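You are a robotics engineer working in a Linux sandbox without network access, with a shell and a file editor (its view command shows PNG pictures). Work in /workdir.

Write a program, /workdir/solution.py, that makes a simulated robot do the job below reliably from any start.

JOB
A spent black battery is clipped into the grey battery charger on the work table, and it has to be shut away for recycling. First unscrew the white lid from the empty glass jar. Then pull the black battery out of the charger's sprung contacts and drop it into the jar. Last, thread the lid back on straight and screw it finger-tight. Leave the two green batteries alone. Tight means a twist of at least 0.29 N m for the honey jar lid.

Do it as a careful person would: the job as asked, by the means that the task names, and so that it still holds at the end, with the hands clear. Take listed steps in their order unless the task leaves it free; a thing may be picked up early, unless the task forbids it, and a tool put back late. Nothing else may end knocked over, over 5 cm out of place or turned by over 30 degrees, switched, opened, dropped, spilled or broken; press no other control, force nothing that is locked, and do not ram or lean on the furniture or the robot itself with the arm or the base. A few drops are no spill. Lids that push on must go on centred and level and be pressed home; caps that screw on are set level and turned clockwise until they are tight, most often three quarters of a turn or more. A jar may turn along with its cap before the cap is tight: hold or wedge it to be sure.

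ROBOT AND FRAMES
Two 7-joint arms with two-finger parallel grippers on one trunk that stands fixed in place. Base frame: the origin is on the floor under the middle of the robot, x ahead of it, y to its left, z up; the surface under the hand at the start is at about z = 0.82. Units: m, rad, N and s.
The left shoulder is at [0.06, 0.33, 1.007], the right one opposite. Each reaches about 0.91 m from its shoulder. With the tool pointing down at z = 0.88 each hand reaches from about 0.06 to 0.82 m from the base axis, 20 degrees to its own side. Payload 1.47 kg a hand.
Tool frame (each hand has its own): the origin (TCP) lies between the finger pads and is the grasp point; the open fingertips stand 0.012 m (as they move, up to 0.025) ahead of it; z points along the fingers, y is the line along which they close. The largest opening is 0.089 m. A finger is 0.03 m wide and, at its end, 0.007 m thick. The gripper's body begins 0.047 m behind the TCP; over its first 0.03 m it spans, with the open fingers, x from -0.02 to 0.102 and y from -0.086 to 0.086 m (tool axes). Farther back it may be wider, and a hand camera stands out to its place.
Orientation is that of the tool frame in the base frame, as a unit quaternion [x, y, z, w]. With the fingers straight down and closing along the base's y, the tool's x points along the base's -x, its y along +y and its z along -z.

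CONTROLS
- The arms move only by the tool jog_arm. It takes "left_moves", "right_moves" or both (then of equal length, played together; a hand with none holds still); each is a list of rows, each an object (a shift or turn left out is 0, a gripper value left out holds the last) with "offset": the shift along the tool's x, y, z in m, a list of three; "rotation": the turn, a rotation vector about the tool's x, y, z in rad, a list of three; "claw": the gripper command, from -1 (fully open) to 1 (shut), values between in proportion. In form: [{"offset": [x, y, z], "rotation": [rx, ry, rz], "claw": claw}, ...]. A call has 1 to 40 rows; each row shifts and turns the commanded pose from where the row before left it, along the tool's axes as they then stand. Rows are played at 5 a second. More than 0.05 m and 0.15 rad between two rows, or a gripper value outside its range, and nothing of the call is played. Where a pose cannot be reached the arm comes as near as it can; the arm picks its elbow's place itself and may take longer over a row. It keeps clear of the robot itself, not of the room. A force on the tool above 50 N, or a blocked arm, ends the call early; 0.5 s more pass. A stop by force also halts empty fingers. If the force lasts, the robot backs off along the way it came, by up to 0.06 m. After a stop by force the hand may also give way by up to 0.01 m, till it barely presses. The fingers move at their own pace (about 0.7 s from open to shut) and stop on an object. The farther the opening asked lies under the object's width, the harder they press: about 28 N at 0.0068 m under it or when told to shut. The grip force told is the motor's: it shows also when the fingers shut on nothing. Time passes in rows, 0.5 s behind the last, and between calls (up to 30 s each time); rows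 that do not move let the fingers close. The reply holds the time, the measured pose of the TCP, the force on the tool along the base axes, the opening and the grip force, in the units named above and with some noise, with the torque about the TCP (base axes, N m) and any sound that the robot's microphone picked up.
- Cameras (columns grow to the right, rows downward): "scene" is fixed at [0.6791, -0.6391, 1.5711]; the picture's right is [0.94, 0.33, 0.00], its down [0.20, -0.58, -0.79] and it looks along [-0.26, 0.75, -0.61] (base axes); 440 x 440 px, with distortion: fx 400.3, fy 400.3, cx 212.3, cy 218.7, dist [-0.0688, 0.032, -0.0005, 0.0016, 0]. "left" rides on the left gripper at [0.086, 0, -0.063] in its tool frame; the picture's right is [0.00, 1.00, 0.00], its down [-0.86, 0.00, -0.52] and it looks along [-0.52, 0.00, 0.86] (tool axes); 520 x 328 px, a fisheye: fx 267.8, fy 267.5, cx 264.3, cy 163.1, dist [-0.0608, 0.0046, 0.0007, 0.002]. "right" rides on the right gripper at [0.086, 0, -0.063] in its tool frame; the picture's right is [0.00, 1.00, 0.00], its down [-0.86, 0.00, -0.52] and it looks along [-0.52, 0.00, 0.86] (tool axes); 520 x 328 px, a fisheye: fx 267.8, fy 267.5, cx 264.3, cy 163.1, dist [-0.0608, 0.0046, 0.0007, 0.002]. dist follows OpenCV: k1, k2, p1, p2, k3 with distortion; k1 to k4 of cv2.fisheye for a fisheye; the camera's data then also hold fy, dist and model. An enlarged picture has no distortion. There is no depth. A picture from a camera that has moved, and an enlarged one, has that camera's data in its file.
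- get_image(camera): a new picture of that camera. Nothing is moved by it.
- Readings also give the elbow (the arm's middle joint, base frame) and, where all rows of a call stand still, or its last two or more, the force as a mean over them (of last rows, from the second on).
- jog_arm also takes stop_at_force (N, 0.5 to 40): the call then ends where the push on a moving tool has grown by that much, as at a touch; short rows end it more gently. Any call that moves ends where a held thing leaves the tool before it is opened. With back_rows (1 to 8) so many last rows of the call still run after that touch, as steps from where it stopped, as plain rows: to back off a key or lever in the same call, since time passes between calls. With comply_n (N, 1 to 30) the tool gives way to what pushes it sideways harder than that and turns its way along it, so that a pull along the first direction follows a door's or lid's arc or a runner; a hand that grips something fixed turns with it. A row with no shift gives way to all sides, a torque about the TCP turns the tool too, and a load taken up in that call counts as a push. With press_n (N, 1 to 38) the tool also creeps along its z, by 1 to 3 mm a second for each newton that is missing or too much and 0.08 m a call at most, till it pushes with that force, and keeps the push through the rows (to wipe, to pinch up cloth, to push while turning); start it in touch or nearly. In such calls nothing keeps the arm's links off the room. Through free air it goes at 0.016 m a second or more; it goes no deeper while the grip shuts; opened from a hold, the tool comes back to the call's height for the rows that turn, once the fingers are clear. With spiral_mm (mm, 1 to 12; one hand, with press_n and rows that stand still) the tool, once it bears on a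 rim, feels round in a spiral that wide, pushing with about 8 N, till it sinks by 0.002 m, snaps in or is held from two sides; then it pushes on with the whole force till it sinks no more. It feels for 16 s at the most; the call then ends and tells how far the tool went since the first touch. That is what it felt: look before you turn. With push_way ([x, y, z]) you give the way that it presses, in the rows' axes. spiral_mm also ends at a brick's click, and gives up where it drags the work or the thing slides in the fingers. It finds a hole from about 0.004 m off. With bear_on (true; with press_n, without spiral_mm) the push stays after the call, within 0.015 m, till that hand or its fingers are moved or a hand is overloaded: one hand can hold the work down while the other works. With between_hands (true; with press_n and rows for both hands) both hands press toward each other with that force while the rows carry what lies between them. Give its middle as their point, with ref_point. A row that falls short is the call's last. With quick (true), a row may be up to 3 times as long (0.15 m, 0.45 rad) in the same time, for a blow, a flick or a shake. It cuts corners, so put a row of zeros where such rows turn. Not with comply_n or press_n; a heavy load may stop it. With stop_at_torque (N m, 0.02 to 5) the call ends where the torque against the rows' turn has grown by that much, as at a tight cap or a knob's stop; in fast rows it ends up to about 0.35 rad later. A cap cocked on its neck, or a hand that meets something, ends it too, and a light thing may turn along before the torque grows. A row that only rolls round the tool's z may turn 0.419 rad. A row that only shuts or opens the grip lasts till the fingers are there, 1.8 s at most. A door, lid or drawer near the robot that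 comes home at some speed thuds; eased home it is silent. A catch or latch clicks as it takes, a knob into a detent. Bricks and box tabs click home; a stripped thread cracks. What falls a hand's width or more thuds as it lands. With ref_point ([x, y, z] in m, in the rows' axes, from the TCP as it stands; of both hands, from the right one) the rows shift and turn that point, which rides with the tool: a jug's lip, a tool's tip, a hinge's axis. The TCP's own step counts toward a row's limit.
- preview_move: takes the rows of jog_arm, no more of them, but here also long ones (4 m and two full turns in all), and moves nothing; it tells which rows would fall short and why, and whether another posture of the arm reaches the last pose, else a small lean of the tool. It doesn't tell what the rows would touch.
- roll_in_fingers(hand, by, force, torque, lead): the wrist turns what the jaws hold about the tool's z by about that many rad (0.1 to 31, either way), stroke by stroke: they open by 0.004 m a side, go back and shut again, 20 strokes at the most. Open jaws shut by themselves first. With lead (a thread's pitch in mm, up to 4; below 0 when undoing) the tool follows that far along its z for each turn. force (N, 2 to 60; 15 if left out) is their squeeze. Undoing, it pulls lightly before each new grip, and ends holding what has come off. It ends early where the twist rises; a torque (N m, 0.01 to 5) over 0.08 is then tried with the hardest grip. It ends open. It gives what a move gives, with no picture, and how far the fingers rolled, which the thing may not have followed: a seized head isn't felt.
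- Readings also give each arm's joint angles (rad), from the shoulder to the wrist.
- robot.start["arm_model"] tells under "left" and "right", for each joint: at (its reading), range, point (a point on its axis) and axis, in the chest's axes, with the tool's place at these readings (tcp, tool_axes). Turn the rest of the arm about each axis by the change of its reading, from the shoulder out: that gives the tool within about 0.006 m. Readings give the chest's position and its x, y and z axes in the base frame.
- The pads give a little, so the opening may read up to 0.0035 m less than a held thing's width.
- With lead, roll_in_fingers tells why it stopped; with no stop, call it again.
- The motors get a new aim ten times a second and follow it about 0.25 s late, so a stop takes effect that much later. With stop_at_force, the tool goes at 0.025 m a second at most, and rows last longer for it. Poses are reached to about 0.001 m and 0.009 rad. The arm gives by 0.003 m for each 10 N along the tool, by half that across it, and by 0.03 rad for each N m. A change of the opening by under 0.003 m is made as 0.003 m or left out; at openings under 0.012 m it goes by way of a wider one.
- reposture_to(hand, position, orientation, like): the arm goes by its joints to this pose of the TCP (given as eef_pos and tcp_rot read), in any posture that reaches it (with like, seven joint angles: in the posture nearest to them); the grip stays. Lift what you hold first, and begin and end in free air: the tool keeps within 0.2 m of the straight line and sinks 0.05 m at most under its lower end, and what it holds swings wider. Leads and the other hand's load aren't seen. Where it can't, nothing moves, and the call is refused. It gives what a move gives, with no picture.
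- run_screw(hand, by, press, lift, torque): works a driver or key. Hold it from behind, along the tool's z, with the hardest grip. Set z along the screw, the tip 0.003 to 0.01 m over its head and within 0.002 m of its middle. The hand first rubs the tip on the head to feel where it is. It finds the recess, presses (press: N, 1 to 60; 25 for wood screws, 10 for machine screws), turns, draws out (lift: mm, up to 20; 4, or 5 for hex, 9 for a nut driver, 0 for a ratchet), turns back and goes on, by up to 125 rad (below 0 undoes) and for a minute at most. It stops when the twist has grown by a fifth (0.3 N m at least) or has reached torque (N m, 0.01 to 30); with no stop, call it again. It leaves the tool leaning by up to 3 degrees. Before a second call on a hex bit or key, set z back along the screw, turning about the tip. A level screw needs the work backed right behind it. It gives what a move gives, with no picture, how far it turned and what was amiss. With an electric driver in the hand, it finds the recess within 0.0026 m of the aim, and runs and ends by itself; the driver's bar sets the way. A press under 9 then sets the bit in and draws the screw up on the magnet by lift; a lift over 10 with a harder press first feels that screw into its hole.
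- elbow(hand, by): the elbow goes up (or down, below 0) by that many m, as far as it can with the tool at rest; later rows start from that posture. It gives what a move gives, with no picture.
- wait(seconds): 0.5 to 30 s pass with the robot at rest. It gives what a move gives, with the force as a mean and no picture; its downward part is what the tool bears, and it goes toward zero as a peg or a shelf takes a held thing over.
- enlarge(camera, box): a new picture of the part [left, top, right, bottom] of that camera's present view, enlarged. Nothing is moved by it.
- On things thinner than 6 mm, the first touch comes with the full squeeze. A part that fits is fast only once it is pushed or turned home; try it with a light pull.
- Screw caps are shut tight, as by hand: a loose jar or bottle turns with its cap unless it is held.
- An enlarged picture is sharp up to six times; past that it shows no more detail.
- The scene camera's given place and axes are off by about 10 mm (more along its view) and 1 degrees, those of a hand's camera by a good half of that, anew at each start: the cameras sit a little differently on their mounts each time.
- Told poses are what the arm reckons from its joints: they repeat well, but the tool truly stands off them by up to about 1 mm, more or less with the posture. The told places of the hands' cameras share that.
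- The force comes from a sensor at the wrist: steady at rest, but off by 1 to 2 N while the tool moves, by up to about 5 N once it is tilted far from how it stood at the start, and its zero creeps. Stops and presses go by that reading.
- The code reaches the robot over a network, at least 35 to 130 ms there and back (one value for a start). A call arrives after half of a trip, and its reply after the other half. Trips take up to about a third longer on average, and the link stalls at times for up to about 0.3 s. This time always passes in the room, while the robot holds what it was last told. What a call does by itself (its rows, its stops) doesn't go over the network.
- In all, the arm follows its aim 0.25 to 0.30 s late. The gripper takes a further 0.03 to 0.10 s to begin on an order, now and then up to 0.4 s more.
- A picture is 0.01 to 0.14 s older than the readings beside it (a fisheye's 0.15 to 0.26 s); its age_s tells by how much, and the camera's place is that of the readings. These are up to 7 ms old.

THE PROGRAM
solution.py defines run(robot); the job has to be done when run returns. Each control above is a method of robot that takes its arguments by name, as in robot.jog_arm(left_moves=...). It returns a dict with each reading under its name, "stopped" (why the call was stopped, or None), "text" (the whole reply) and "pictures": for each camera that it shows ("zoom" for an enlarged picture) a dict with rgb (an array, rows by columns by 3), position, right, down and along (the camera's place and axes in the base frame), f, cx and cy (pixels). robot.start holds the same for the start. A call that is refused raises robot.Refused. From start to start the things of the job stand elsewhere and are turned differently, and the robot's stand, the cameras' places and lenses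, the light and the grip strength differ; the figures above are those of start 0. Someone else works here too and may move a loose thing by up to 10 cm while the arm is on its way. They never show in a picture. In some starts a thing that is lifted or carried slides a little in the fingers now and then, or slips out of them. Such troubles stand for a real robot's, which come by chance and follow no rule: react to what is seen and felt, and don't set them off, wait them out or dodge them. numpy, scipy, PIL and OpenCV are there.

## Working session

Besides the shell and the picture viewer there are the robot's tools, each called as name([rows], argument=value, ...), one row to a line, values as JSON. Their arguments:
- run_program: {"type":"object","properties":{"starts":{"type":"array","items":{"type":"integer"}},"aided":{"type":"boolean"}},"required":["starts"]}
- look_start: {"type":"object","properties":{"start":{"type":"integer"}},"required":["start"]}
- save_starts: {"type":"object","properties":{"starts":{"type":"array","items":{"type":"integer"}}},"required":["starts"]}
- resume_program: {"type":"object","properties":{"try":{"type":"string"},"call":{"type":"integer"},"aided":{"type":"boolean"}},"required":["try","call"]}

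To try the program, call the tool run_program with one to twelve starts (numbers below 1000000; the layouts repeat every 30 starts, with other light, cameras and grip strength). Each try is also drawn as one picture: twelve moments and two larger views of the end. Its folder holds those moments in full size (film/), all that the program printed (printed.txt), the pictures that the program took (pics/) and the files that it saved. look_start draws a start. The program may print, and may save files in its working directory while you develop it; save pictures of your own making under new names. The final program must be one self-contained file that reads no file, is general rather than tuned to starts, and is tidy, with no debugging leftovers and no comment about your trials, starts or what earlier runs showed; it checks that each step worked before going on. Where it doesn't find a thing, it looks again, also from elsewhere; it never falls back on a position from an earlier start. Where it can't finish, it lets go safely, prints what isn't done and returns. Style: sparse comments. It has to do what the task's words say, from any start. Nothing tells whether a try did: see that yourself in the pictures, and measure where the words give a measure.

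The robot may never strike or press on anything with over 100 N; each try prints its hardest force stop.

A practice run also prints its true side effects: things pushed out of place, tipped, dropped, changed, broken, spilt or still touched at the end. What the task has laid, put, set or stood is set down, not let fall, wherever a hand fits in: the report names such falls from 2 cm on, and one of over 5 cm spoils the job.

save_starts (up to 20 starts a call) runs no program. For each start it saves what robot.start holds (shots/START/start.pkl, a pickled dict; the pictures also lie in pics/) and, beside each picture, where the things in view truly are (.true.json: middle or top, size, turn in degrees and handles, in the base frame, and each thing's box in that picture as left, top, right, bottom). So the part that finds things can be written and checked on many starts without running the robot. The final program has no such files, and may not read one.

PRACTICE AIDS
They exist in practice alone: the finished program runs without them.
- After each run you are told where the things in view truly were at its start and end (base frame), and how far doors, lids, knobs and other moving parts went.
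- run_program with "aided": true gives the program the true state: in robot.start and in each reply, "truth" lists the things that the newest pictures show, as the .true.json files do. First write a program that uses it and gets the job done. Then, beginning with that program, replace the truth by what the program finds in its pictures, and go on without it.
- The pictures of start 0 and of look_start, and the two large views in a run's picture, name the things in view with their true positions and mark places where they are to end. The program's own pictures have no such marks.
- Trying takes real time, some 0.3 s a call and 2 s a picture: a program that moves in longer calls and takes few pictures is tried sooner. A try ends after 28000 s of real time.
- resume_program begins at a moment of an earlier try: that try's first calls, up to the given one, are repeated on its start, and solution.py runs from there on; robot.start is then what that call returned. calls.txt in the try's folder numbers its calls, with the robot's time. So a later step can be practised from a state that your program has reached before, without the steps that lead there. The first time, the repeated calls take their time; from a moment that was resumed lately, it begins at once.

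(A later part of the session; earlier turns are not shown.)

View /workdir/dev/v.png

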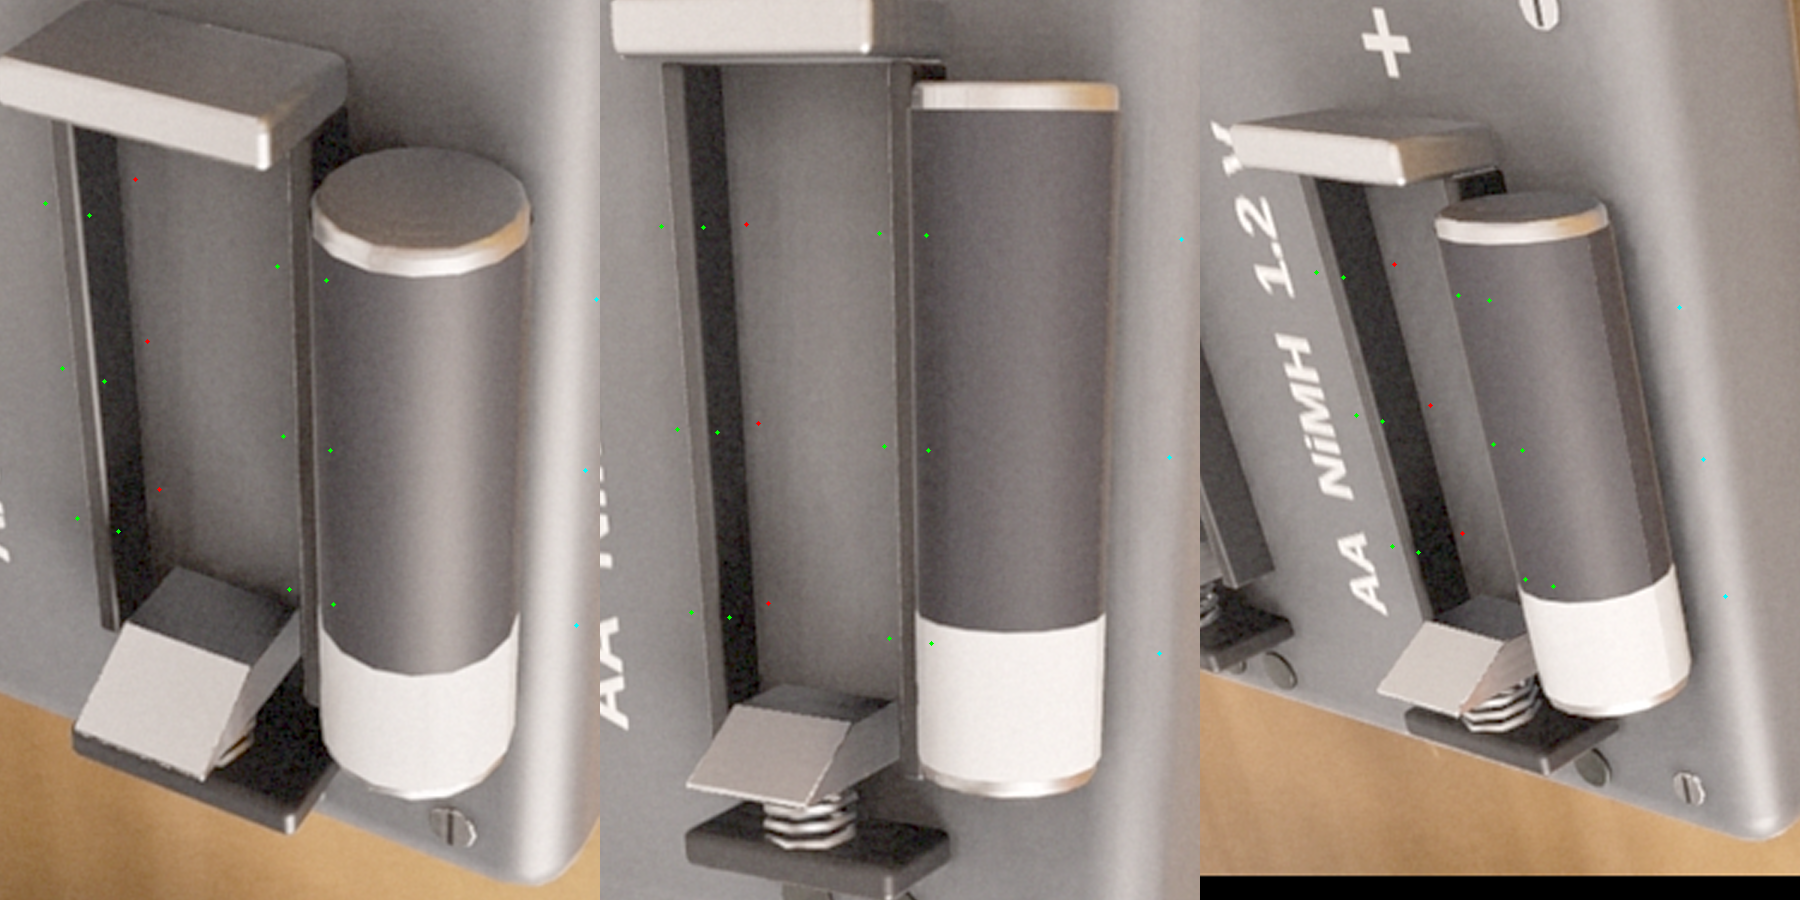

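```bash
cd /workdir; ls; ls dev runs; cat dev/lib.py; cat dev/vis.py
```

```text
dev
pics
runs
shots
solution.py
start0
dev:
a2.py
a5.py
a6.py
b1.png
b2.png
b3.png
c1.py
c2.py
c3.py
cal.pkl
cat.py
dump.py
e1.py
e2.py
e3.py
e4.py
e5.py
f_0_-0.35.png
f_0_-1.png
f_0_0.45.png
f_3_-0.35.png
f_3_-1.png
f_3_0.45.png
front.png
front2.png
j.png
k1.py
lib.py
list.py
m_left.png
m_left2.png
m_scene.png
mk.sh
mont.py
p_held.png
p_heldL.png
p_left_-0.35.png
p_left_-1.png
p_left_0.3.png
p_lid.png
p_open.png
p_open2.png
p_openL.png
p_right_-0.35.png
p_right_-1.png
p_right_0.3.png
p_table.png
side.png
v.png
v2.png
vis.py

runs:
003_start0
004_start0
005_start0
006_start0
007_start0
007_start1
007_start18
007_start2
007_start3
007_start4
007_start5
007_start8
import numpy as np, cv2, pickle
from scipy.spatial.transform import Rotation as Rot

def unit(v):
    v=np.asarray(v,float); return v/np.linalg.norm(v)
def frame(z,x):
    z=unit(z); x=np.asarray(x,float); x=unit(x-z*(x@z)); return np.column_stack([x,np.cross(z,x),z])
def rv(v): return Rot.from_rotvec(v).as_matrix()
DOWN=frame([0,0,-1],[-1,0,0])
class Bot:
    def __init__(s,robot):
        s.r=robot; s.last=robot.start; s.n=0
    def pose(s,h):
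        return np.array(s.last[h+'_eef_pos']), Rot.from_quat(s.last[h+'_tcp_rot']).as_matrix()
    def rows(s,h,p1,R1,step=0.04,turn=0.12,claw=None,start=None):
        p0,R0=start or s.pose(h)
        p1=p0 if p1 is None else np.asarray(p1,float); R1=R0 if R1 is None else R1
        w=Rot.from_matrix(R0.T@R1).as_rotvec()
        n=int(max(1,np.ceil(np.linalg.norm(p1-p0)/step),np.ceil(np.linalg.norm(w)/turn)))
        out=[]
        for i in range(n):
            R=R0@rv(w*i/n)
            row={'offset':(R.T@(p1-p0)/n).tolist(),'rotation':(w/n).tolist()}
            if claw is not None: row['claw']=claw
            out.append(row)
        return out
    def call(s,name,**k):
        r=getattr(s.r,name)(**k)
        if 'left_eef_pos' in r: s.last=r
        return r
    def jog(s,h,rows,**k):
        for i in range(0,len(rows),40):
            r=s.call('jog_arm',**{h+'_moves':rows[i:i+40]},**k)
            if r['stopped']: print('STOPPED',r['stopped']); break
        return r
    def move(s,h,p,R=None,step=0.04,turn=0.12,claw=None,**k):
        r=s.jog(h,s.rows(h,p,R,step,turn,claw),**k)
        q,Q=s.pose(h)
        print('move',h,np.round(q,4),'err',None if p is None else np.round((q-p)*1000,1),None if R is None else round(np.degrees(Rot.from_matrix(Q.T@R).magnitude()),2),'F',r[h+'_contact_force'],'T',r[h+'_wrist_torque'],'q',r[h+'_joint angles'])
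        return r
    def claw(s,h,c,n=1):
        r=s.call('jog_arm',**{h+'_moves':[{'claw':c}]*n})
        print('claw',h,c,r[h+'_finger_gap'],r[h+'_grasp_force'],'F',r[h+'_contact_force'],'T',r[h+'_wrist_torque'])
        return r
    def pic(s,c):
        return s.r.get_image(camera=c)['pictures'][c]
    def zoom(s,c,box):
        H,W=s.r.start['pictures'][c]['rgb'].shape[:2] if c in s.r.start.get('pictures',{}) else ((440,440) if c=='scene' else (328,520))
        box=np.clip(box,0,[W,H,W,H])
        return s.r.enlarge(camera=c,box=[int(b) for b in box])['pictures']['zoom']
    def zat(s,c,P,half,cam=None):
        cam=cam or s.pic(c); u=project(cam,P)[0]
        return s.zoom(c,[u[0]-half,u[1]-half,u[0]+half,u[1]+half])
def project(cam,P):
    P=np.atleast_2d(P)-cam['position']
    X=np.stack([P@cam['right'],P@cam['down'],P@cam['along']],-1)
    d=cam.get('dist'); m=cam.get('model')
    if m=='fisheye':
        r=np.hypot(X[...,0],X[...,1])+1e-12; t=np.arctan2(r,X[...,2])
        td=t*(1+d[0]*t**2+d[1]*t**4+d[2]*t**6+d[3]*t**8)
        x,y=X[...,0]*td/r,X[...,1]*td/r
    else:
        x,y=X[...,0]/X[...,2],X[...,1]/X[...,2]
        if d is not None:
            r2=x*x+y*y; k=1+d[0]*r2+d[1]*r2**2+d[4]*r2**3
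            x,y=x*k+2*d[2]*x*y+d[3]*(r2+2*x*x),y*k+d[2]*(r2+2*y*y)+2*d[3]*x*y
    return np.stack([cam['f']*x+cam['cx'],cam.get('fy',cam['f'])*y+cam['cy']],-1)
def truth(r,name):
    for t in r['truth']:
        if t['name']==name: return t
class Arm:
    def __init__(s,model,chest=(0,0,1.007)):
        s.at=np.array(model['at']); s.lo,s.hi=np.array(model['range']).T
        s.pt=np.array(model['point'])+chest; s.ax=np.array([unit(a) for a in model['axis']])
        s.p=np.array(model['tcp'])+chest; s.R=Rot.from_matrix(np.array(model['tool_axes']).T).as_matrix()
    def fk(s,q):
        R=np.eye(3); t=np.zeros(3); P=[]; A=[]
        Ms=Rot.from_rotvec(s.ax*(np.asarray(q)-s.at)[:,None]).as_matrix()
        for M,p,a in zip(Ms,s.pt,s.ax):
            P.append(R@p+t); A.append(R@a)
            t=R@(p-M@p)+t; R=R@M
        return R@s.p+t,R@s.R,np.array(P),np.array(A)
    def ik(s,p,R,q,iters=60,pull=None):
        q=np.array(q,float)
        for i in range(iters):
            p0,R0,P,A=s.fk(q)
            e=np.r_[p-p0,0.3*Rot.from_matrix(R@R0.T).as_rotvec()]
            if np.linalg.norm(e)<1e-4 and pull is None: break
            J=np.vstack([np.cross(A,p0-P).T,0.3*A.T])
            Ji=J.T@np.linalg.inv(J@J.T+1e-4*np.eye(6))
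            dq=Ji@e
            if pull is not None and i<iters-10: dq+=(np.eye(7)-Ji@J)@(pull-q)*0.2
            q=np.clip(q+dq*min(1,0.3/(abs(dq).max()+1e-9)),s.lo+0.05,s.hi-0.05)
        return q,np.linalg.norm(e)
def aim(head,pitch):
    # tool pointing along heading, pitched down, camera on the upper side
    d=np.array([np.cos(head),np.sin(head),0])
    return frame(d*np.cos(pitch)+np.array([0,0,-np.sin(pitch)]),d*np.sin(pitch)+np.array([0,0,np.cos(pitch)]))
from lib import *
from scipy.optimize import least_squares
def tip(g): return 0.012+np.sqrt(0.055**2-(g/2-0.009)**2)-0.042
def sample(im,uv):
    uv=np.asarray(uv,np.float32); sh=uv.shape[:-1]; m=uv.reshape(-1,1,2)
    out=np.concatenate([cv2.remap(im,m[i:i+30000],None,cv2.INTER_LINEAR,borderMode=cv2.BORDER_CONSTANT,borderValue=(np.nan,)*3) for i in range(0,len(m),30000)])
    return out.reshape(sh+im.shape[2:])
def shifted(cam,d):
    A=np.column_stack([cam['right'],cam['down'],cam['along']]); B=A@rv(d[3:6])
    return dict(cam,position=cam['position']+A@d[:3],right=B[:,0],down=B[:,1],along=B[:,2])
def outline(cam,P,T,O):
    # pixels of points P, with unit normals to tangents T that point the way of O
    u=project(cam,P); t=project(cam,P+1e-4*T)-u; o=project(cam,P+1e-4*O)-u
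    n=np.stack([t[:,1],-t[:,0]],-1); n/=np.linalg.norm(n,axis=1,keepdims=True)+1e-12
    return u,n*np.sign((n*o).sum(1))[:,None]
def edges(im,u,n,reach):
    s=np.arange(-reach-1,reach+1.01,0.5)
    pr=sample(im,u[:,None]+n[:,None]*s[None,:,None])
    g=np.nan_to_num(pr[:,4:]-pr[:,:-4]); s=s[2:-2]
    k=np.clip(g.argmax(1),1,len(s)-2); i=np.arange(len(u))
    a,b,c=g[i,k-1],g[i,k],g[i,k+1]
    off=s[k]+0.5*np.clip(0.5*(a-c)/np.minimum(a-2*b+c,-1e-6),-1,1)
    return u+n*off[:,None],b
def finger(g,m):
    w1,e,w2,T,cz=m[:5]; P=[];Tn=[];O=[]
    for s in (1,-1):
        def seg(a,b,n,o):
            a=np.array(a);b=np.array(b)
            for t in np.linspace(0,1,n):
                P.append((a+(b-a)*t+[0,g/2,tip(g)])*[1,s,1]); Tn.append(unit(b-a)*[1,s,1]); O.append(np.array(o)*[1,s,1])
        seg([-w1,0,-0.030],[-w1,0,-0.006],16,[0,-1,0])
        seg([-0.010,0,-e],[0.009,0,-e],12,[0,-1,0])
        seg([0.015,0.003,-cz],[0.015,0.005,-cz],5,[0,0,1])
        seg([w2,T,-0.010],[w2,T,-0.004],6,[0,1,0])
    return np.array(P),np.array(Tn),np.array(O,float)
def intool(c,pose):
    p,R=pose
    return dict(c,position=R.T@(c['position']-p),right=R.T@c['right'],down=R.T@c['down'],along=R.T@c['along'])
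def calib(views,m,ret=False):
    ims=[cv2.GaussianBlur(c['rgb'][:,:,0].astype(np.float32),(0,0),0.8) for c,g in views]
    mods=[finger(g,m) for c,g in views]
    grid=np.stack(np.meshgrid(*[np.arange(-r,r+1e-6,0.0015) for r in (0.018,0.018,0.027)],indexing='ij'),-1).reshape(-1,3)
    score=0
    for (c,g),im,(P,T,O) in zip(views,ims,mods):
        A=np.column_stack([c['right'],c['down'],c['along']])
        u,n=outline(c,P,T,O); n=n*c['f']*0.015
        U=project(c,P[None]-(grid@A.T)[:,None])
        lg=np.log(cv2.GaussianBlur(im,(0,0),c['f']*0.006)+20)
        score=score+np.nan_to_num(sample(lg,U+n)-sample(lg,U-n)).sum(1)
    d=np.r_[grid[score.argmax()],0,0,0]
    for reach in (0.025,0.012,0.006,0.005):
        obs=[]
        for (c,g),im,(P,T,O) in zip(views,ims,mods):
            u,n=outline(shifted(c,d),P,T,O); e,st=edges(im,u,n,max(3,round(reach*c['f']))); obs.append((e,n,st>20))
        def res(d):
            return np.concatenate([((project(shifted(c,d),P)-e)*n).sum(1)[ok] for (c,g),(P,T,O),(e,n,ok) in zip(views,mods,obs)]+[d[3:]/0.02])
        d=least_squares(res,d,loss='cauchy',f_scale=reach*80,x_scale=[1e-3]*3+[1e-2]*3).x
    r=res(d)
    return (d,r,obs) if ret else (d,r)
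Z=np.array([0,0,1.0])
def refine(views,model,x,reaches,prior=None,floor=8):
    # model(x,cam) -> points, tangents, direction in which the picture gets brighter
    x=np.array(x,float); x0=x.copy()
    for reach in reaches:
        obs=[]
        for c,im in views:
            P,T,O=model(x,c); px=c['f']/np.linalg.norm(P.mean(0)-c['position'])
            u,n=outline(c,P,T,O); e,st=edges(im,u,n,max(2,round(reach*px)))
            obs.append((e,n/px,np.clip((st-floor)/25,0,1)))
        def res(x,raw=False):
            r=[((project(c,model(x,c)[0])-e)*n).sum(1) for (c,im),(e,n,w) in zip(views,obs)]
            if raw: return np.concatenate(r)
            return np.r_[np.concatenate([a*o[2] for a,o in zip(r,obs)]),(x-x0)*(0 if prior is None else np.array(prior))]
        x=least_squares(res,x,loss='cauchy',f_scale=max(reach/6,2e-4),x_scale='jac',max_nfev=15).x
    r=res(x,True); w=np.concatenate([o[2] for o in obs])
    return x,r,w
def cell_model(x,cam,k=(0.00715,0.0112,-0.0232)):
    rad,a1,a2=k
    c=x[:3]; a=np.array([np.cos(x[3]),np.sin(x[3]),0]); v=cam['position']-c; v=v-a*(v@a); D=np.linalg.norm(v); v/=D; s=np.cross(a,v)
    P=[];T=[];O=[]
    for sg in (1,-1):
        n=sg*s*np.sqrt(1-(rad/D)**2)+v*rad/D
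        for t in np.linspace(0.013,0.020,6): P.append(c+a*t+n*rad);T.append(a);O.append(-n)
        for t in np.linspace(-0.02,0.008,6): P.append(c+a*t+n*rad);T.append(a);O.append(n)
    for t,o in ((a1,a),(a2,-a)):
        for th in np.linspace(-1,1,9):
            P.append(c+a*t+rad*(v*np.cos(th)+s*np.sin(th)));T.append(-v*np.sin(th)+s*np.cos(th));O.append(o)
    return np.array(P),np.array(T),np.array(O)
def disc_model(r,h,r2=None):
    th=np.linspace(0,2*np.pi,72,endpoint=False); N=np.stack([np.cos(th),np.sin(th),0*th],-1); T=np.cross(Z,N)
    def model(x,cam):
        P=x[:3]+N*r
        side=((cam['position']-P)*N).sum(1)>0
        return P-np.outer(side,Z)*h,T,-N
    return model
def blue(c,s=0.8): return cv2.GaussianBlur(c['rgb'][:,:,2].astype(np.float32),(0,0),s)
```

```bash
cd /workdir; cat dev/e4.py; cat dev/e5.py; cat dev/mk.sh dev/cat.py
```

```text
def brief(r,h):
    return (r['stopped'],r[h+'_eef_pos'],r[h+'_contact_force'],r[h+'_wrist_torque'],r[h+'_finger_gap'])
def run(robot):
    b=Bot(robot); out={}
    jar=np.array(truth(robot.start,'honey jar')['centre'][:2]+[0.0])
    sc=robot.start['pictures']['scene']
    Z=np.array([0,0,1.0])
    head=np.radians(-100); RS=aim(head,np.radians(12)); RD=aim(head,np.pi/2)
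    d=np.array([np.cos(head),np.sin(head),0])
    b.move('left',[0.36,0.3,1.1],aim(-np.pi/2,np.pi/2))
    b.move('right',[0.36,-0.3,1.1],DOWN)
    b.jog('right',[{'rotation':[0,0,np.radians(270)/12]}]*12)
    b.move('left',[0.34,0.3,0.93],aim(-np.pi/2,np.pi/2))
    b.move('right',[0.34,-0.4,0.93],aim(-np.pi/2,np.pi/2))
    for c in (-1,-0.35,0.3):
        r=b.call('jog_arm',left_moves=[{'claw':c}],right_moves=[{'claw':c}])
        r=b.call('wait',seconds=0.5)
        for h in ('left','right'):
            out[h,c]=(b.zoom(h,[70,110,450,328]),b.pose(h),r[h+'_finger_gap'],b.pic(h))
    b.call('jog_arm',left_moves=[{'claw':-1}],right_moves=[{'claw':-1}])
    b.move('right',[0.34,-0.4,1.05])
    b.move('left',[0.34,0.3,1.05])
    b.move('right',jar+Z*1.05,RD)
    b.move('left',jar-0.12*d+Z*0.95,RS)
    b.move('left',jar-0.07*d+Z*0.89,RS)
    b.move('left',jar-0.008*d+Z*0.882,RS,step=0.02)
    b.claw('left',1)
    for k in range(3): b.move('right',jar+Z*0.98,RD)
    out['lid']=(b.zat('right',jar+Z*0.925,110),b.pose('right'))
    S=0.55
    b.move('right',jar+Z*0.939,RD@rv([0,0,S]),step=0.02,claw=-0.6)
    b.move('right',jar+Z*0.939,RD@rv([0,0,S]),step=0.02,claw=-0.6)
    pitch=0.003
    for k in range(12):
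        b.claw('right',1)
        r=b.jog('right',[{'rotation':[0,0,-2*S/8],'offset':[0,0,-pitch*2*S/8/2/np.pi]}]*8)
        print(k,brief(r,'right'),truth(r,'honey jar lid'),r['right_joint angles'])
        r=b.jog('right',[{'offset':[0,0,-0.002]},{},{}])
        print('  pull',brief(r,'right'),r['right_mean force'],r['left_contact_force'],truth(r,'honey jar lid')['centre'],truth(r,'honey jar')['centre'])
        if r['right_mean force'][2]>-1.0: break
        r=b.jog('right',[{'offset':[0,0,0.002]}])
        b.claw('right',-0.6)
        b.jog('right',[{'rotation':[0,0,2*S/4]}]*4)
    r=b.jog('right',[{'offset':[0,0,-0.005]}]*4)
    print('  lift',brief(r,'right'),truth(r,'honey jar lid'),truth(r,'honey jar'))
    out['held']=(b.zoom('right',[130,60,400,328]),b.pose('right'))
    out['heldL']=(b.pic('left'),b.pose('left'))
    b.zat('scene',jar+Z*0.92,50,sc)
    spot=jar+[-0.03,-0.14,0]
    b.move('right',spot+Z*0.965,RD)
    b.move('right',spot+Z*0.855,RD)
    r=b.jog('right',[{'offset':[0,0,0.002]}]*10,stop_at_force=3)
    print('down',brief(r,'right'),r['text'][:200])
    b.claw('right',-0.8)
    b.move('right',spot+Z*0.92,RD)
    out['table']=(b.zat('right',spot+Z*0.83,90),b.pose('right'))
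    b.move('right',spot+Z*1.0,RD)
    b.move('right',jar+Z*1.0,RD)
    out['open']=(b.zat('right',jar+Z*0.91,90),b.pose('right'))
    b.move('right',jar+d*-0.06+Z*1.08,RD)
    out['open2']=(b.zat('right',jar+Z*0.91,70),b.pose('right'))
    out['openL']=(b.pic('left'),b.pose('left'))
    pickle.dump(out,open('e4.pkl','wb'))
def run(robot):
    b=Bot(robot); out={}
    jar=np.array(truth(robot.start,'honey jar')['centre'][:2]+[0.0])
    bat=np.array(truth(robot.start,'alkaline battery')['centre'])
    Z=np.array([0,0,1.0]); RD=aim(-np.pi/2,np.pi/2); RC=aim(-np.pi/2,np.radians(50))
    def keep(k,h,c): out[k]=(c,b.pose(h),b.last[h+'_finger_gap'])
    b.move('left',[0.38,0.3,1.15],None)
    b.move('right',[0.38,-0.33,1.15],DOWN)
    b.move('left',[0.38,0.25,1.05],RD)
    b.jog('right',[{'rotation':[0,0,np.radians(270)/12]}]*12)
    b.move('left',[0.38,0.22,1.0],RC)
    b.move('right',[0.38,-0.42,1.0],RC)
    for c,box in ((-1,[100,150,428,328]),(-0.35,[150,150,378,300]),(0.45,[200,150,328,290])):
        r=b.call('jog_arm',left_moves=[{'claw':c}],right_moves=[{'claw':c}])
        r=b.call('wait',seconds=0.5)
        for h in ('left','right'):
            keep((h,c),h,b.zoom(h,box))
            keep((h,c,'raw'),h,b.pic(h))
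    b.call('jog_arm',left_moves=[{'claw':-1}],right_moves=[{'claw':-1}])
    R=rv([0,-0.45,0])@RD
    b.move('left',[0.66,0.08,1.05],R)
    c=b.pic('left'); keep('survey','left',c)
    for k,off in (('b1',-R[:,2]*0.12),('b2',-R[:,2]*0.06),('b3',-R[:,2]*0.09+[0,0.07,0]),('b4',[-0.09,0.04,0.05])):
        b.move('left',bat+off,R); b.call('wait',seconds=0.5)
        c=b.pic('left'); keep(k,'left',b.zat('left',bat,75,c))
    b.move('right',[0.38,-0.36,1.08],RD)
    for k,off,a in (('l1',[0,0,1.06],0),('l2',[0,0,0.99],0),('l3',[0,0,0.99],-1.3)):
        b.move('right',jar+off,RD@rv([0,0,a])); b.call('wait',seconds=0.5)
        c=b.pic('right'); keep(k,'right',b.zat('right',jar+Z*0.925,90,c))
        out[k]+=(truth(b.call('wait',seconds=0.5),'honey jar lid'),)
    out['bat']=bat; out['jar']=jar
    pickle.dump(out,open('e5.pkl','wb'))
#!/bin/bash
cat /workdir/dev/lib.py /workdir/dev/$1.py > /workdir/solution.py
import sys, cv2, numpy as np
# usage: cat.py out cols height files...
out,cols,H=sys.argv[1],int(sys.argv[2]),int(sys.argv[3])
ims=[]
for f in sys.argv[4:]:
    im=cv2.imread(f); s=H/im.shape[0]; im=cv2.resize(im,None,fx=s,fy=s,interpolation=cv2.INTER_CUBIC if s>1 else cv2.INTER_AREA)
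    im=im[:H]
    cv2.putText(im,'/'.join(x for x in f.replace('.png','').split('/') if x not in('runs','pics','dev')),(3,14),0,0.45,(0,255,255),1)
    ims.append(im)
rows=[np.hstack(ims[i:i+cols]) for i in range(0,len(ims),cols)]
W=max(r.shape[1] for r in rows)
cv2.imwrite(out,np.vstack([np.pad(r,((0,0),(0,W-r.shape[1]),(0,0))) for r in rows]))
```

View /workdir/start0/pics/000_scene.png

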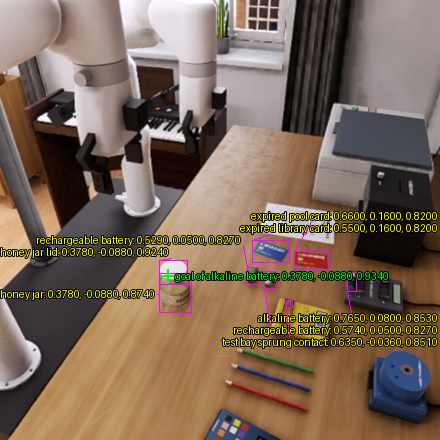

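```bash
cd /workdir; ls runs/007_start0 runs/007_start0/pics runs/006_start0/pics; cat shots/0/pics/*scene*.true.json | python3 -c "
import sys,json
d=json.load(sys.stdin)
for t in (d if isinstance(d,list) else d.get('things',d)): print(t)
"; cat runs/006_start0/printed.txt | cut -c1-260 | head -70
```

```text
runs/006_start0/pics:
000_left.json
000_left.png
000_right.json
000_right.png
000_scene.json
000_scene.png
010_zoom.json
010_zoom.png
011_left.json
011_left.png
012_zoom.json
012_zoom.png
013_right.json
013_right.png
016_zoom.json
016_zoom.png
017_left.json
017_left.png
018_zoom.json
018_zoom.png
019_right.json
019_right.png
023_zoom.json
023_zoom.png
024_left.json
024_left.png
025_zoom.json
025_zoom.png
026_right.json
026_right.png
041_right.json
041_right.png
042_zoom.json
042_zoom.png
080_zoom.json
080_zoom.png
081_left.json
081_left.png
082_zoom.json
082_zoom.png
090_right.json
090_right.png
091_zoom.json
091_zoom.png
095_right.json
095_right.png
096_zoom.json
096_zoom.png
098_right.json
098_right.png
099_zoom.json
099_zoom.png
100_left.json
100_left.png

runs/007_start0:
calls.txt
e5.pkl
film
film.png
pics
printed.txt
solution.py

runs/007_start0/pics:
000_left.json
000_left.png
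000_right.json
000_right.png
000_scene.json
000_scene.png
011_zoom.json
011_zoom.png
012_left.json
012_left.png
013_zoom.json
013_zoom.png
014_right.json
014_right.png
017_zoom.json
017_zoom.png
018_left.json
018_left.png
019_zoom.json
019_zoom.png
020_right.json
020_right.png
024_zoom.json
024_zoom.png
025_left.json
025_left.png
026_zoom.json
026_zoom.png
027_right.json
027_right.png
031_left.json
031_left.png
034_left.json
034_left.png
035_zoom.json
035_zoom.png
038_left.json
038_left.png
039_zoom.json
039_zoom.png
043_left.json
043_left.png
044_zoom.json
044_zoom.png
047_left.json
047_left.png
048_zoom.json
048_zoom.png
053_right.json
053_right.png
054_zoom.json
054_zoom.png
059_right.json
059_right.png
060_zoom.json
060_zoom.png
065_right.json
065_right.png
066_zoom.json
066_zoom.png
{'name': 'honey jar', 'centre': [0.378, -0.088, 0.874], 'size': [0.07, 0.07, 0.108], 'yaw': 74.0, 'tilt': 0, 'foot_top_z': [0.82, 0.928], 'box': [159, 273, 191, 312]}
{'name': 'alkaline battery', 'centre': [0.765, 0.08, 0.853], 'size': [0.05, 0.014, 0.015], 'yaw': 90.0, 'tilt': 0, 'foot_top_z': [0.846, 0.86], 'box': [347, 272, 356, 291]}
{'name': 'honey jar lid', 'centre': [0.378, -0.088, 0.924], 'size': [0.06, 0.059, 0.015], 'yaw': 74.0, 'tilt': 0, 'foot_top_z': [0.916, 0.931], 'box': [159, 260, 187, 284]}
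{'name': 'rechargeable battery', 'centre': [0.529, 0.05, 0.827], 'size': [0.05, 0.014, 0.015], 'yaw': -91.0, 'tilt': 9, 'foot_top_z': [0.819, 0.835], 'box': [247, 267, 258, 284]}
{'name': 'expired library card', 'centre': [0.55, 0.16, 0.82], 'size': [0.054, 0.086, 0.001], 'yaw': -100.0, 'tilt': 0, 'foot_top_z': [0.82, 0.821], 'box': [252, 240, 289, 262]}
{'name': 'rechargeable battery', 'centre': [0.574, 0.05, 0.827], 'size': [0.05, 0.014, 0.015], 'yaw': -98.0, 'tilt': 9, 'foot_top_z': [0.819, 0.835], 'box': [264, 271, 276, 288]}
{'name': 'test bay sprung contact', 'centre': [0.635, -0.036, 0.851], 'moves': 'slides', 'axis': [0.0, 1.0, 0.0], 'now': -0.0, 'shut_open': [0.0, 0.005], 'box': [286, 300, 292, 307]}
{'name': 'expired pool card', 'centre': [0.66, 0.16, 0.82], 'size': [0.054, 0.086, 0.001], 'yaw': -82.0, 'tilt': 0, 'foot_top_z': [0.82, 0.821], 'box': [294, 251, 328, 269]}
move left [0.3594 0.3004 1.0995] err [-0.6  0.4 -0.5] 0.26 F [-0.1, 0.0, -0.2] T [0.01, -0.02, 0.0] q [0.471, -0.618, -0.255, 2.19, -0.143, 1.555, -1.307]
move right [ 0.3598 -0.3006  1.0998] err [-0.2 -0.6 -0.2] 0.16 F [0.0, 0.0, 0.0] T [0.0, -0.01, 0.0] q [0.998, -0.759, -0.564, 2.168, -0.375, 1.644, -2.602]
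move left [0.3398 0.3004 0.9299] err [-0.2  0.4 -0.1] 0.18 F [-0.3, -0.2, 0.1] T [0.03, -0.04, 0.01] q [0.429, -0.663, -0.3, 2.704, -0.206, 1.091, -1.285]
move right [ 0.3404 -0.3998  0.9295] err [ 0.4  0.2 -0.5] 0.16 F [0.1, 0.1, 0.0] T [-0.01, 0.02, 0.0] q [-0.297, -0.606, 0.051, 2.691, 0.033, 1.056, 1.297]
move right [ 0.3398 -0.3996  1.0507] err [-0.2  0.4  0.7] None F [-0.2, 0.0, -0.1] T [0.0, -0.03, 0.0] q [-0.284, -0.661, 0.03, 2.379, 0.017, 1.422, 1.306]
move left [0.3397 0.2995 1.0505] err [-0.3 -0.5  0.5] None F [0.1, 0.0, -0.2] T [-0.01, 0.01, 0.0] q [0.468, -0.712, -0.251, 2.388, -0.166, 1.454, -1.278]
move right [ 0.3789 -0.0871  1.0502] err [0.9 0.9 0.2] 0.24 F [0.0, 0.0, 0.2] T [-0.01, 0.0, 0.01] q [-0.19, -0.367, 0.71, 2.07, 0.239, 1.361, 2.18]
move left [0.4003 0.0303 0.9496] err [ 1.5  0.1 -0.4] 0.53 F [-0.4, -0.4, -0.1] T [0.0, 0.0, 0.04] q [1.271, 0.195, -1.108, 2.423, 1.539, 1.539, -2.508]
move left [ 0.3904 -0.0179  0.8895] err [ 0.2  1.2 -0.5] 0.43 F [0.3, 0.5, -0.3] T [-0.05, 0.03, -0.02] q [1.246, 0.445, -0.955, 2.407, 1.791, 1.63, -2.627]
move left [ 0.3791 -0.0814  0.8825] err [-0.3 -1.3  0.5] 0.08 F [-0.5, -0.3, 0.4] T [0.06, -0.01, 0.07] q [1.332, 0.483, -0.869, 2.351, 1.939, 1.541, -2.587]
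claw left 1 0.069 27.9 F [0.1, 0.0, 0.1] T [-0.01, 0.02, 0.03]
move right [ 0.3778 -0.0879  0.9797] err [-0.2  0.1 -0.3] 0.25 F [-0.1, 0.3, -0.3] T [-0.01, -0.01, 0.01] q [-0.182, -0.339, 0.752, 2.25, 0.253, 1.157, 2.187]
move right [ 0.3783 -0.0881  0.9801] err [ 0.3 -0.1  0.1] 0.4 F [0.0, 0.3, 0.0] T [-0.06, 0.0, 0.0] q [-0.182, -0.34, 0.749, 2.25, 0.257, 1.155, 2.183]
move right [ 0.3783 -0.088   0.9802] err [0.3 0.  0.2] 0.22 F [0.0, 0.2, 0.1] T [-0.03, -0.01, 0.01] q [-0.182, -0.339, 0.754, 2.248, 0.248, 1.157, 2.183]
move right [ 0.3778 -0.0879  0.9395] err [-0.2  0.1  0.5] 0.18 F [-0.1, 0.2, -0.1] T [-0.04, -0.02, 0.01] q [-0.281, -0.325, 0.876, 2.332, 0.284, 1.037, 2.719]
move right [ 0.3779 -0.0879  0.9385] err [-0.1  0.1 -0.5] 0.14 F [-0.3, 0.4, 0.0] T [-0.07, -0.02, 0.01] q [-0.284, -0.316, 0.878, 2.33, 0.279, 1.038, 2.719]
claw right 1 0.0585 28.0 F [3.0, -1.2, 1.6] T [-0.15, -0.02, 0.01]
0 (None, [0.3792, -0.0886, 0.9405], [3.1, -1.7, 1.0], [-0.21, -0.23, -0.05], 0.0585) {'name': 'honey jar lid', 'centre': [0.379, -0.088, 0.925], 'size': [0.06, 0.059, 0.015], 'yaw': 138.0, 'tilt': 0, 'foot_top_z': [0.917, 0.932]} [-0.099, -0.267, 0.707, 2.33, 
  pull (None, [0.3787, -0.0888, 0.9405], [3.1, -1.5, -2.2], [-0.15, -0.25, -0.05], 0.0585) [3.29, -1.48, -2.39] [-3.2, 1.8, 0.8] [0.378, -0.088, 0.925] [0.378, -0.088, 0.874]
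claw right -0.6 0.0718 0.1 F [0.0, 0.3, 0.1] T [-0.04, 0.0, 0.0]
claw right 1 0.0597 27.7 F [0.8, -2.3, 0.3] T [-0.03, -0.11, -0.06]
1 (None, [0.3789, -0.0891, 0.9408], [3.0, -2.0, 0.1], [-0.03, -0.03, -0.04], 0.0597) {'name': 'honey jar lid', 'centre': [0.378, -0.088, 0.926], 'size': [0.06, 0.059, 0.015], 'yaw': -159.0, 'tilt': 0, 'foot_top_z': [0.918, 0.933]} [-0.079, -0.267, 0.689, 2.334
  pull (None, [0.379, -0.0893, 0.9412], [2.6, -2.0, -2.4], [-0.05, -0.08, -0.04], 0.0597) [2.55, -2.02, -2.44] [-2.9, 2.3, 1.2] [0.378, -0.088, 0.926] [0.378, -0.088, 0.875]
claw right -0.6 0.0718 0.0 F [-0.4, 0.0, -0.1] T [0.0, -0.06, 0.0]
claw right 1 0.0585 27.9 F [2.2, -1.3, 1.2] T [-0.09, 0.01, -0.05]
2 (None, [0.379, -0.0887, 0.9422], [3.1, -1.7, 0.7], [-0.01, -0.13, -0.06], 0.0585) {'name': 'honey jar lid', 'centre': [0.379, -0.088, 0.926], 'size': [0.06, 0.059, 0.015], 'yaw': -96.0, 'tilt': 0, 'foot_top_z': [0.919, 0.934]} [-0.093, -0.269, 0.7, 2.327, 0.
  pull (None, [0.3786, -0.0889, 0.9423], [2.8, -1.6, -2.0], [-0.04, -0.16, -0.06], 0.0585) [2.7, -1.56, -2.06] [-3.0, 2.1, 0.3] [0.378, -0.088, 0.926] [0.378, -0.088, 0.874]
claw right -0.6 0.0718 0.1 F [-0.3, 0.3, -0.1] T [-0.04, -0.04, 0.0]
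claw right 1 0.0593 27.3 F [-0.1, -2.4, 2.5] T [-0.08, -0.03, -0.04]
3 (None, [0.379, -0.089, 0.9435], [2.2, -1.7, 0.9], [-0.04, 0.01, -0.06], 0.0593) {'name': 'honey jar lid', 'centre': [0.378, -0.088, 0.927], 'size': [0.06, 0.059, 0.015], 'yaw': -32.0, 'tilt': 0, 'foot_top_z': [0.919, 0.935]} [-0.072, -0.267, 0.681, 2.327, 0.
  pull (None, [0.3787, -0.0893, 0.9435], [2.4, -1.5, -2.1], [-0.06, -0.1, -0.06], 0.0593) [2.57, -1.46, -2.11] [-2.8, 1.6, 0.4] [0.378, -0.088, 0.927] [0.378, -0.088, 0.874]
claw right -0.6 0.0718 0.0 F [-0.3, 0.4, 0.2] T [-0.06, -0.04, 0.0]
claw right 1 0.0589 26.9 F [2.0, -0.8, 1.8] T [-0.12, -0.04, 0.02]
4 (None, [0.3787, -0.0884, 0.9432], [0.9, -0.4, 0.0], [-0.06, -0.05, 0.0], 0.0589) {'name': 'honey jar lid', 'centre': [0.378, -0.088, 0.927], 'size': [0.06, 0.059, 0.015], 'yaw': 31.0, 'tilt': 0, 'foot_top_z': [0.92, 0.935]} [-0.087, -0.269, 0.695, 2.327, 0.1
  pull (None, [0.3784, -0.0882, 0.9452], [0.1, -0.1, 0.2], [-0.03, -0.09, 0.0], 0.0589) [0.64, -0.18, -0.02] [-0.9, 0.8, 0.1] [0.378, -0.088, 0.929] [0.379, -0.088, 0.874]
  lift (None, [0.378, -0.0881, 0.9651], [-0.3, 0.3, 0.0], [-0.05, -0.05, 0.0], 0.0589) {'name': 'honey jar lid', 'centre': [0.378, -0.088, 0.949], 'size': [0.06, 0.059, 0.015], 'yaw': 31.0, 'tilt': 0, 'foot_top_z': [0.941, 0.957]} {'name': 'honey jar', 'centre
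move right [ 0.3483 -0.2285  0.9651] err [ 0.3 -0.5  0.1] 0.29 F [-1.0, 0.4, 0.2] T [-0.08, -0.14, -0.01] q [-0.192, -0.637, 0.454, 2.553, 0.288, 1.194, 1.813]
move right [ 0.3478 -0.2272  0.8551] err [-0.2  0.8  0.1] 0.45 F [-0.5, 0.4, 0.1] T [-0.06, -0.08, 0.01] q [-0.199, -0.442, 0.571, 2.758, 0.33, 0.798, 1.831]
STOPPED stopped in row 8 (right hand): the force on the tool changed by as much as was asked; the commanded pose now lies on the row's line, as far along as the tool got
down ("stopped in row 8 (right hand): the force on the tool changed by as much as was asked; the commanded pose now lies on the row's line, as far along as the tool got", [0.3486, -0.228, 0.8436], [-0.6, 0.6, 0.9], [-0.08, -0.11, 0.0], 0.0589) time: 83.3
left_eef_pos: [0.3788, -0.0808, 0.8827]
left_tcp_rot: [-0.499, 0.595, -0.406, -0.483]
left_contact_force: [0.3, 0.5, -0.1]
left_wrist_torque: [-0.03, 0.04, -0.02]
left_finger_gap: 0.069
lef
claw right -0.8 0.08 0.0 F [-0.4, 0.5, 0.3] T [-0.08, -0.05, 0.0]
move right [ 0.3469 -0.2276  0.9207] err [-1.1  0.4  0.7] 0.56 F [0.1, 0.1, 0.2] T [-0.03, 0.01, -0.01] q [-0.185, -0.6, 0.503, 2.658, 0.311, 1.042, 1.829]
move right [ 0.3485 -0.2288  0.9991] err [ 0.5 -0.8 -0.9] 0.24 F [-0.3, 0.1, -0.3] T [-0.03, -0.05, 0.01] q [-0.197, -0.66, 0.428, 2.473, 0.271, 1.292, 1.815]
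move right [ 0.3788 -0.0885  1.0005] err [ 0.8 -0.5  0.5] 0.34 F [-0.4, 0.5, 0.5] T [-0.09, -0.05, 0.0] q [-0.206, -0.363, 0.752, 2.203, 0.264, 1.218, 2.173]
move right [ 0.388  -0.0283  1.08  ] err [-0.4  0.6  0. ] 0.22 F [-0.2, 0.0, 0.1] T [0.0, -0.03, 0.0] q [-0.225, -0.185, 0.878, 1.84, 0.147, 1.422, 2.365]
```

```bash
cd /workdir; python3 dev/cat.py dev/v.png 3 480 runs/007_start0/pics/035_zoom.png runs/007_start0/pics/039_zoom.png runs/007_start0/pics/044_zoom.png runs/007_start0/pics/048_zoom.png runs/007_start0/pics/031_left.png
```

```text
(no output)
```

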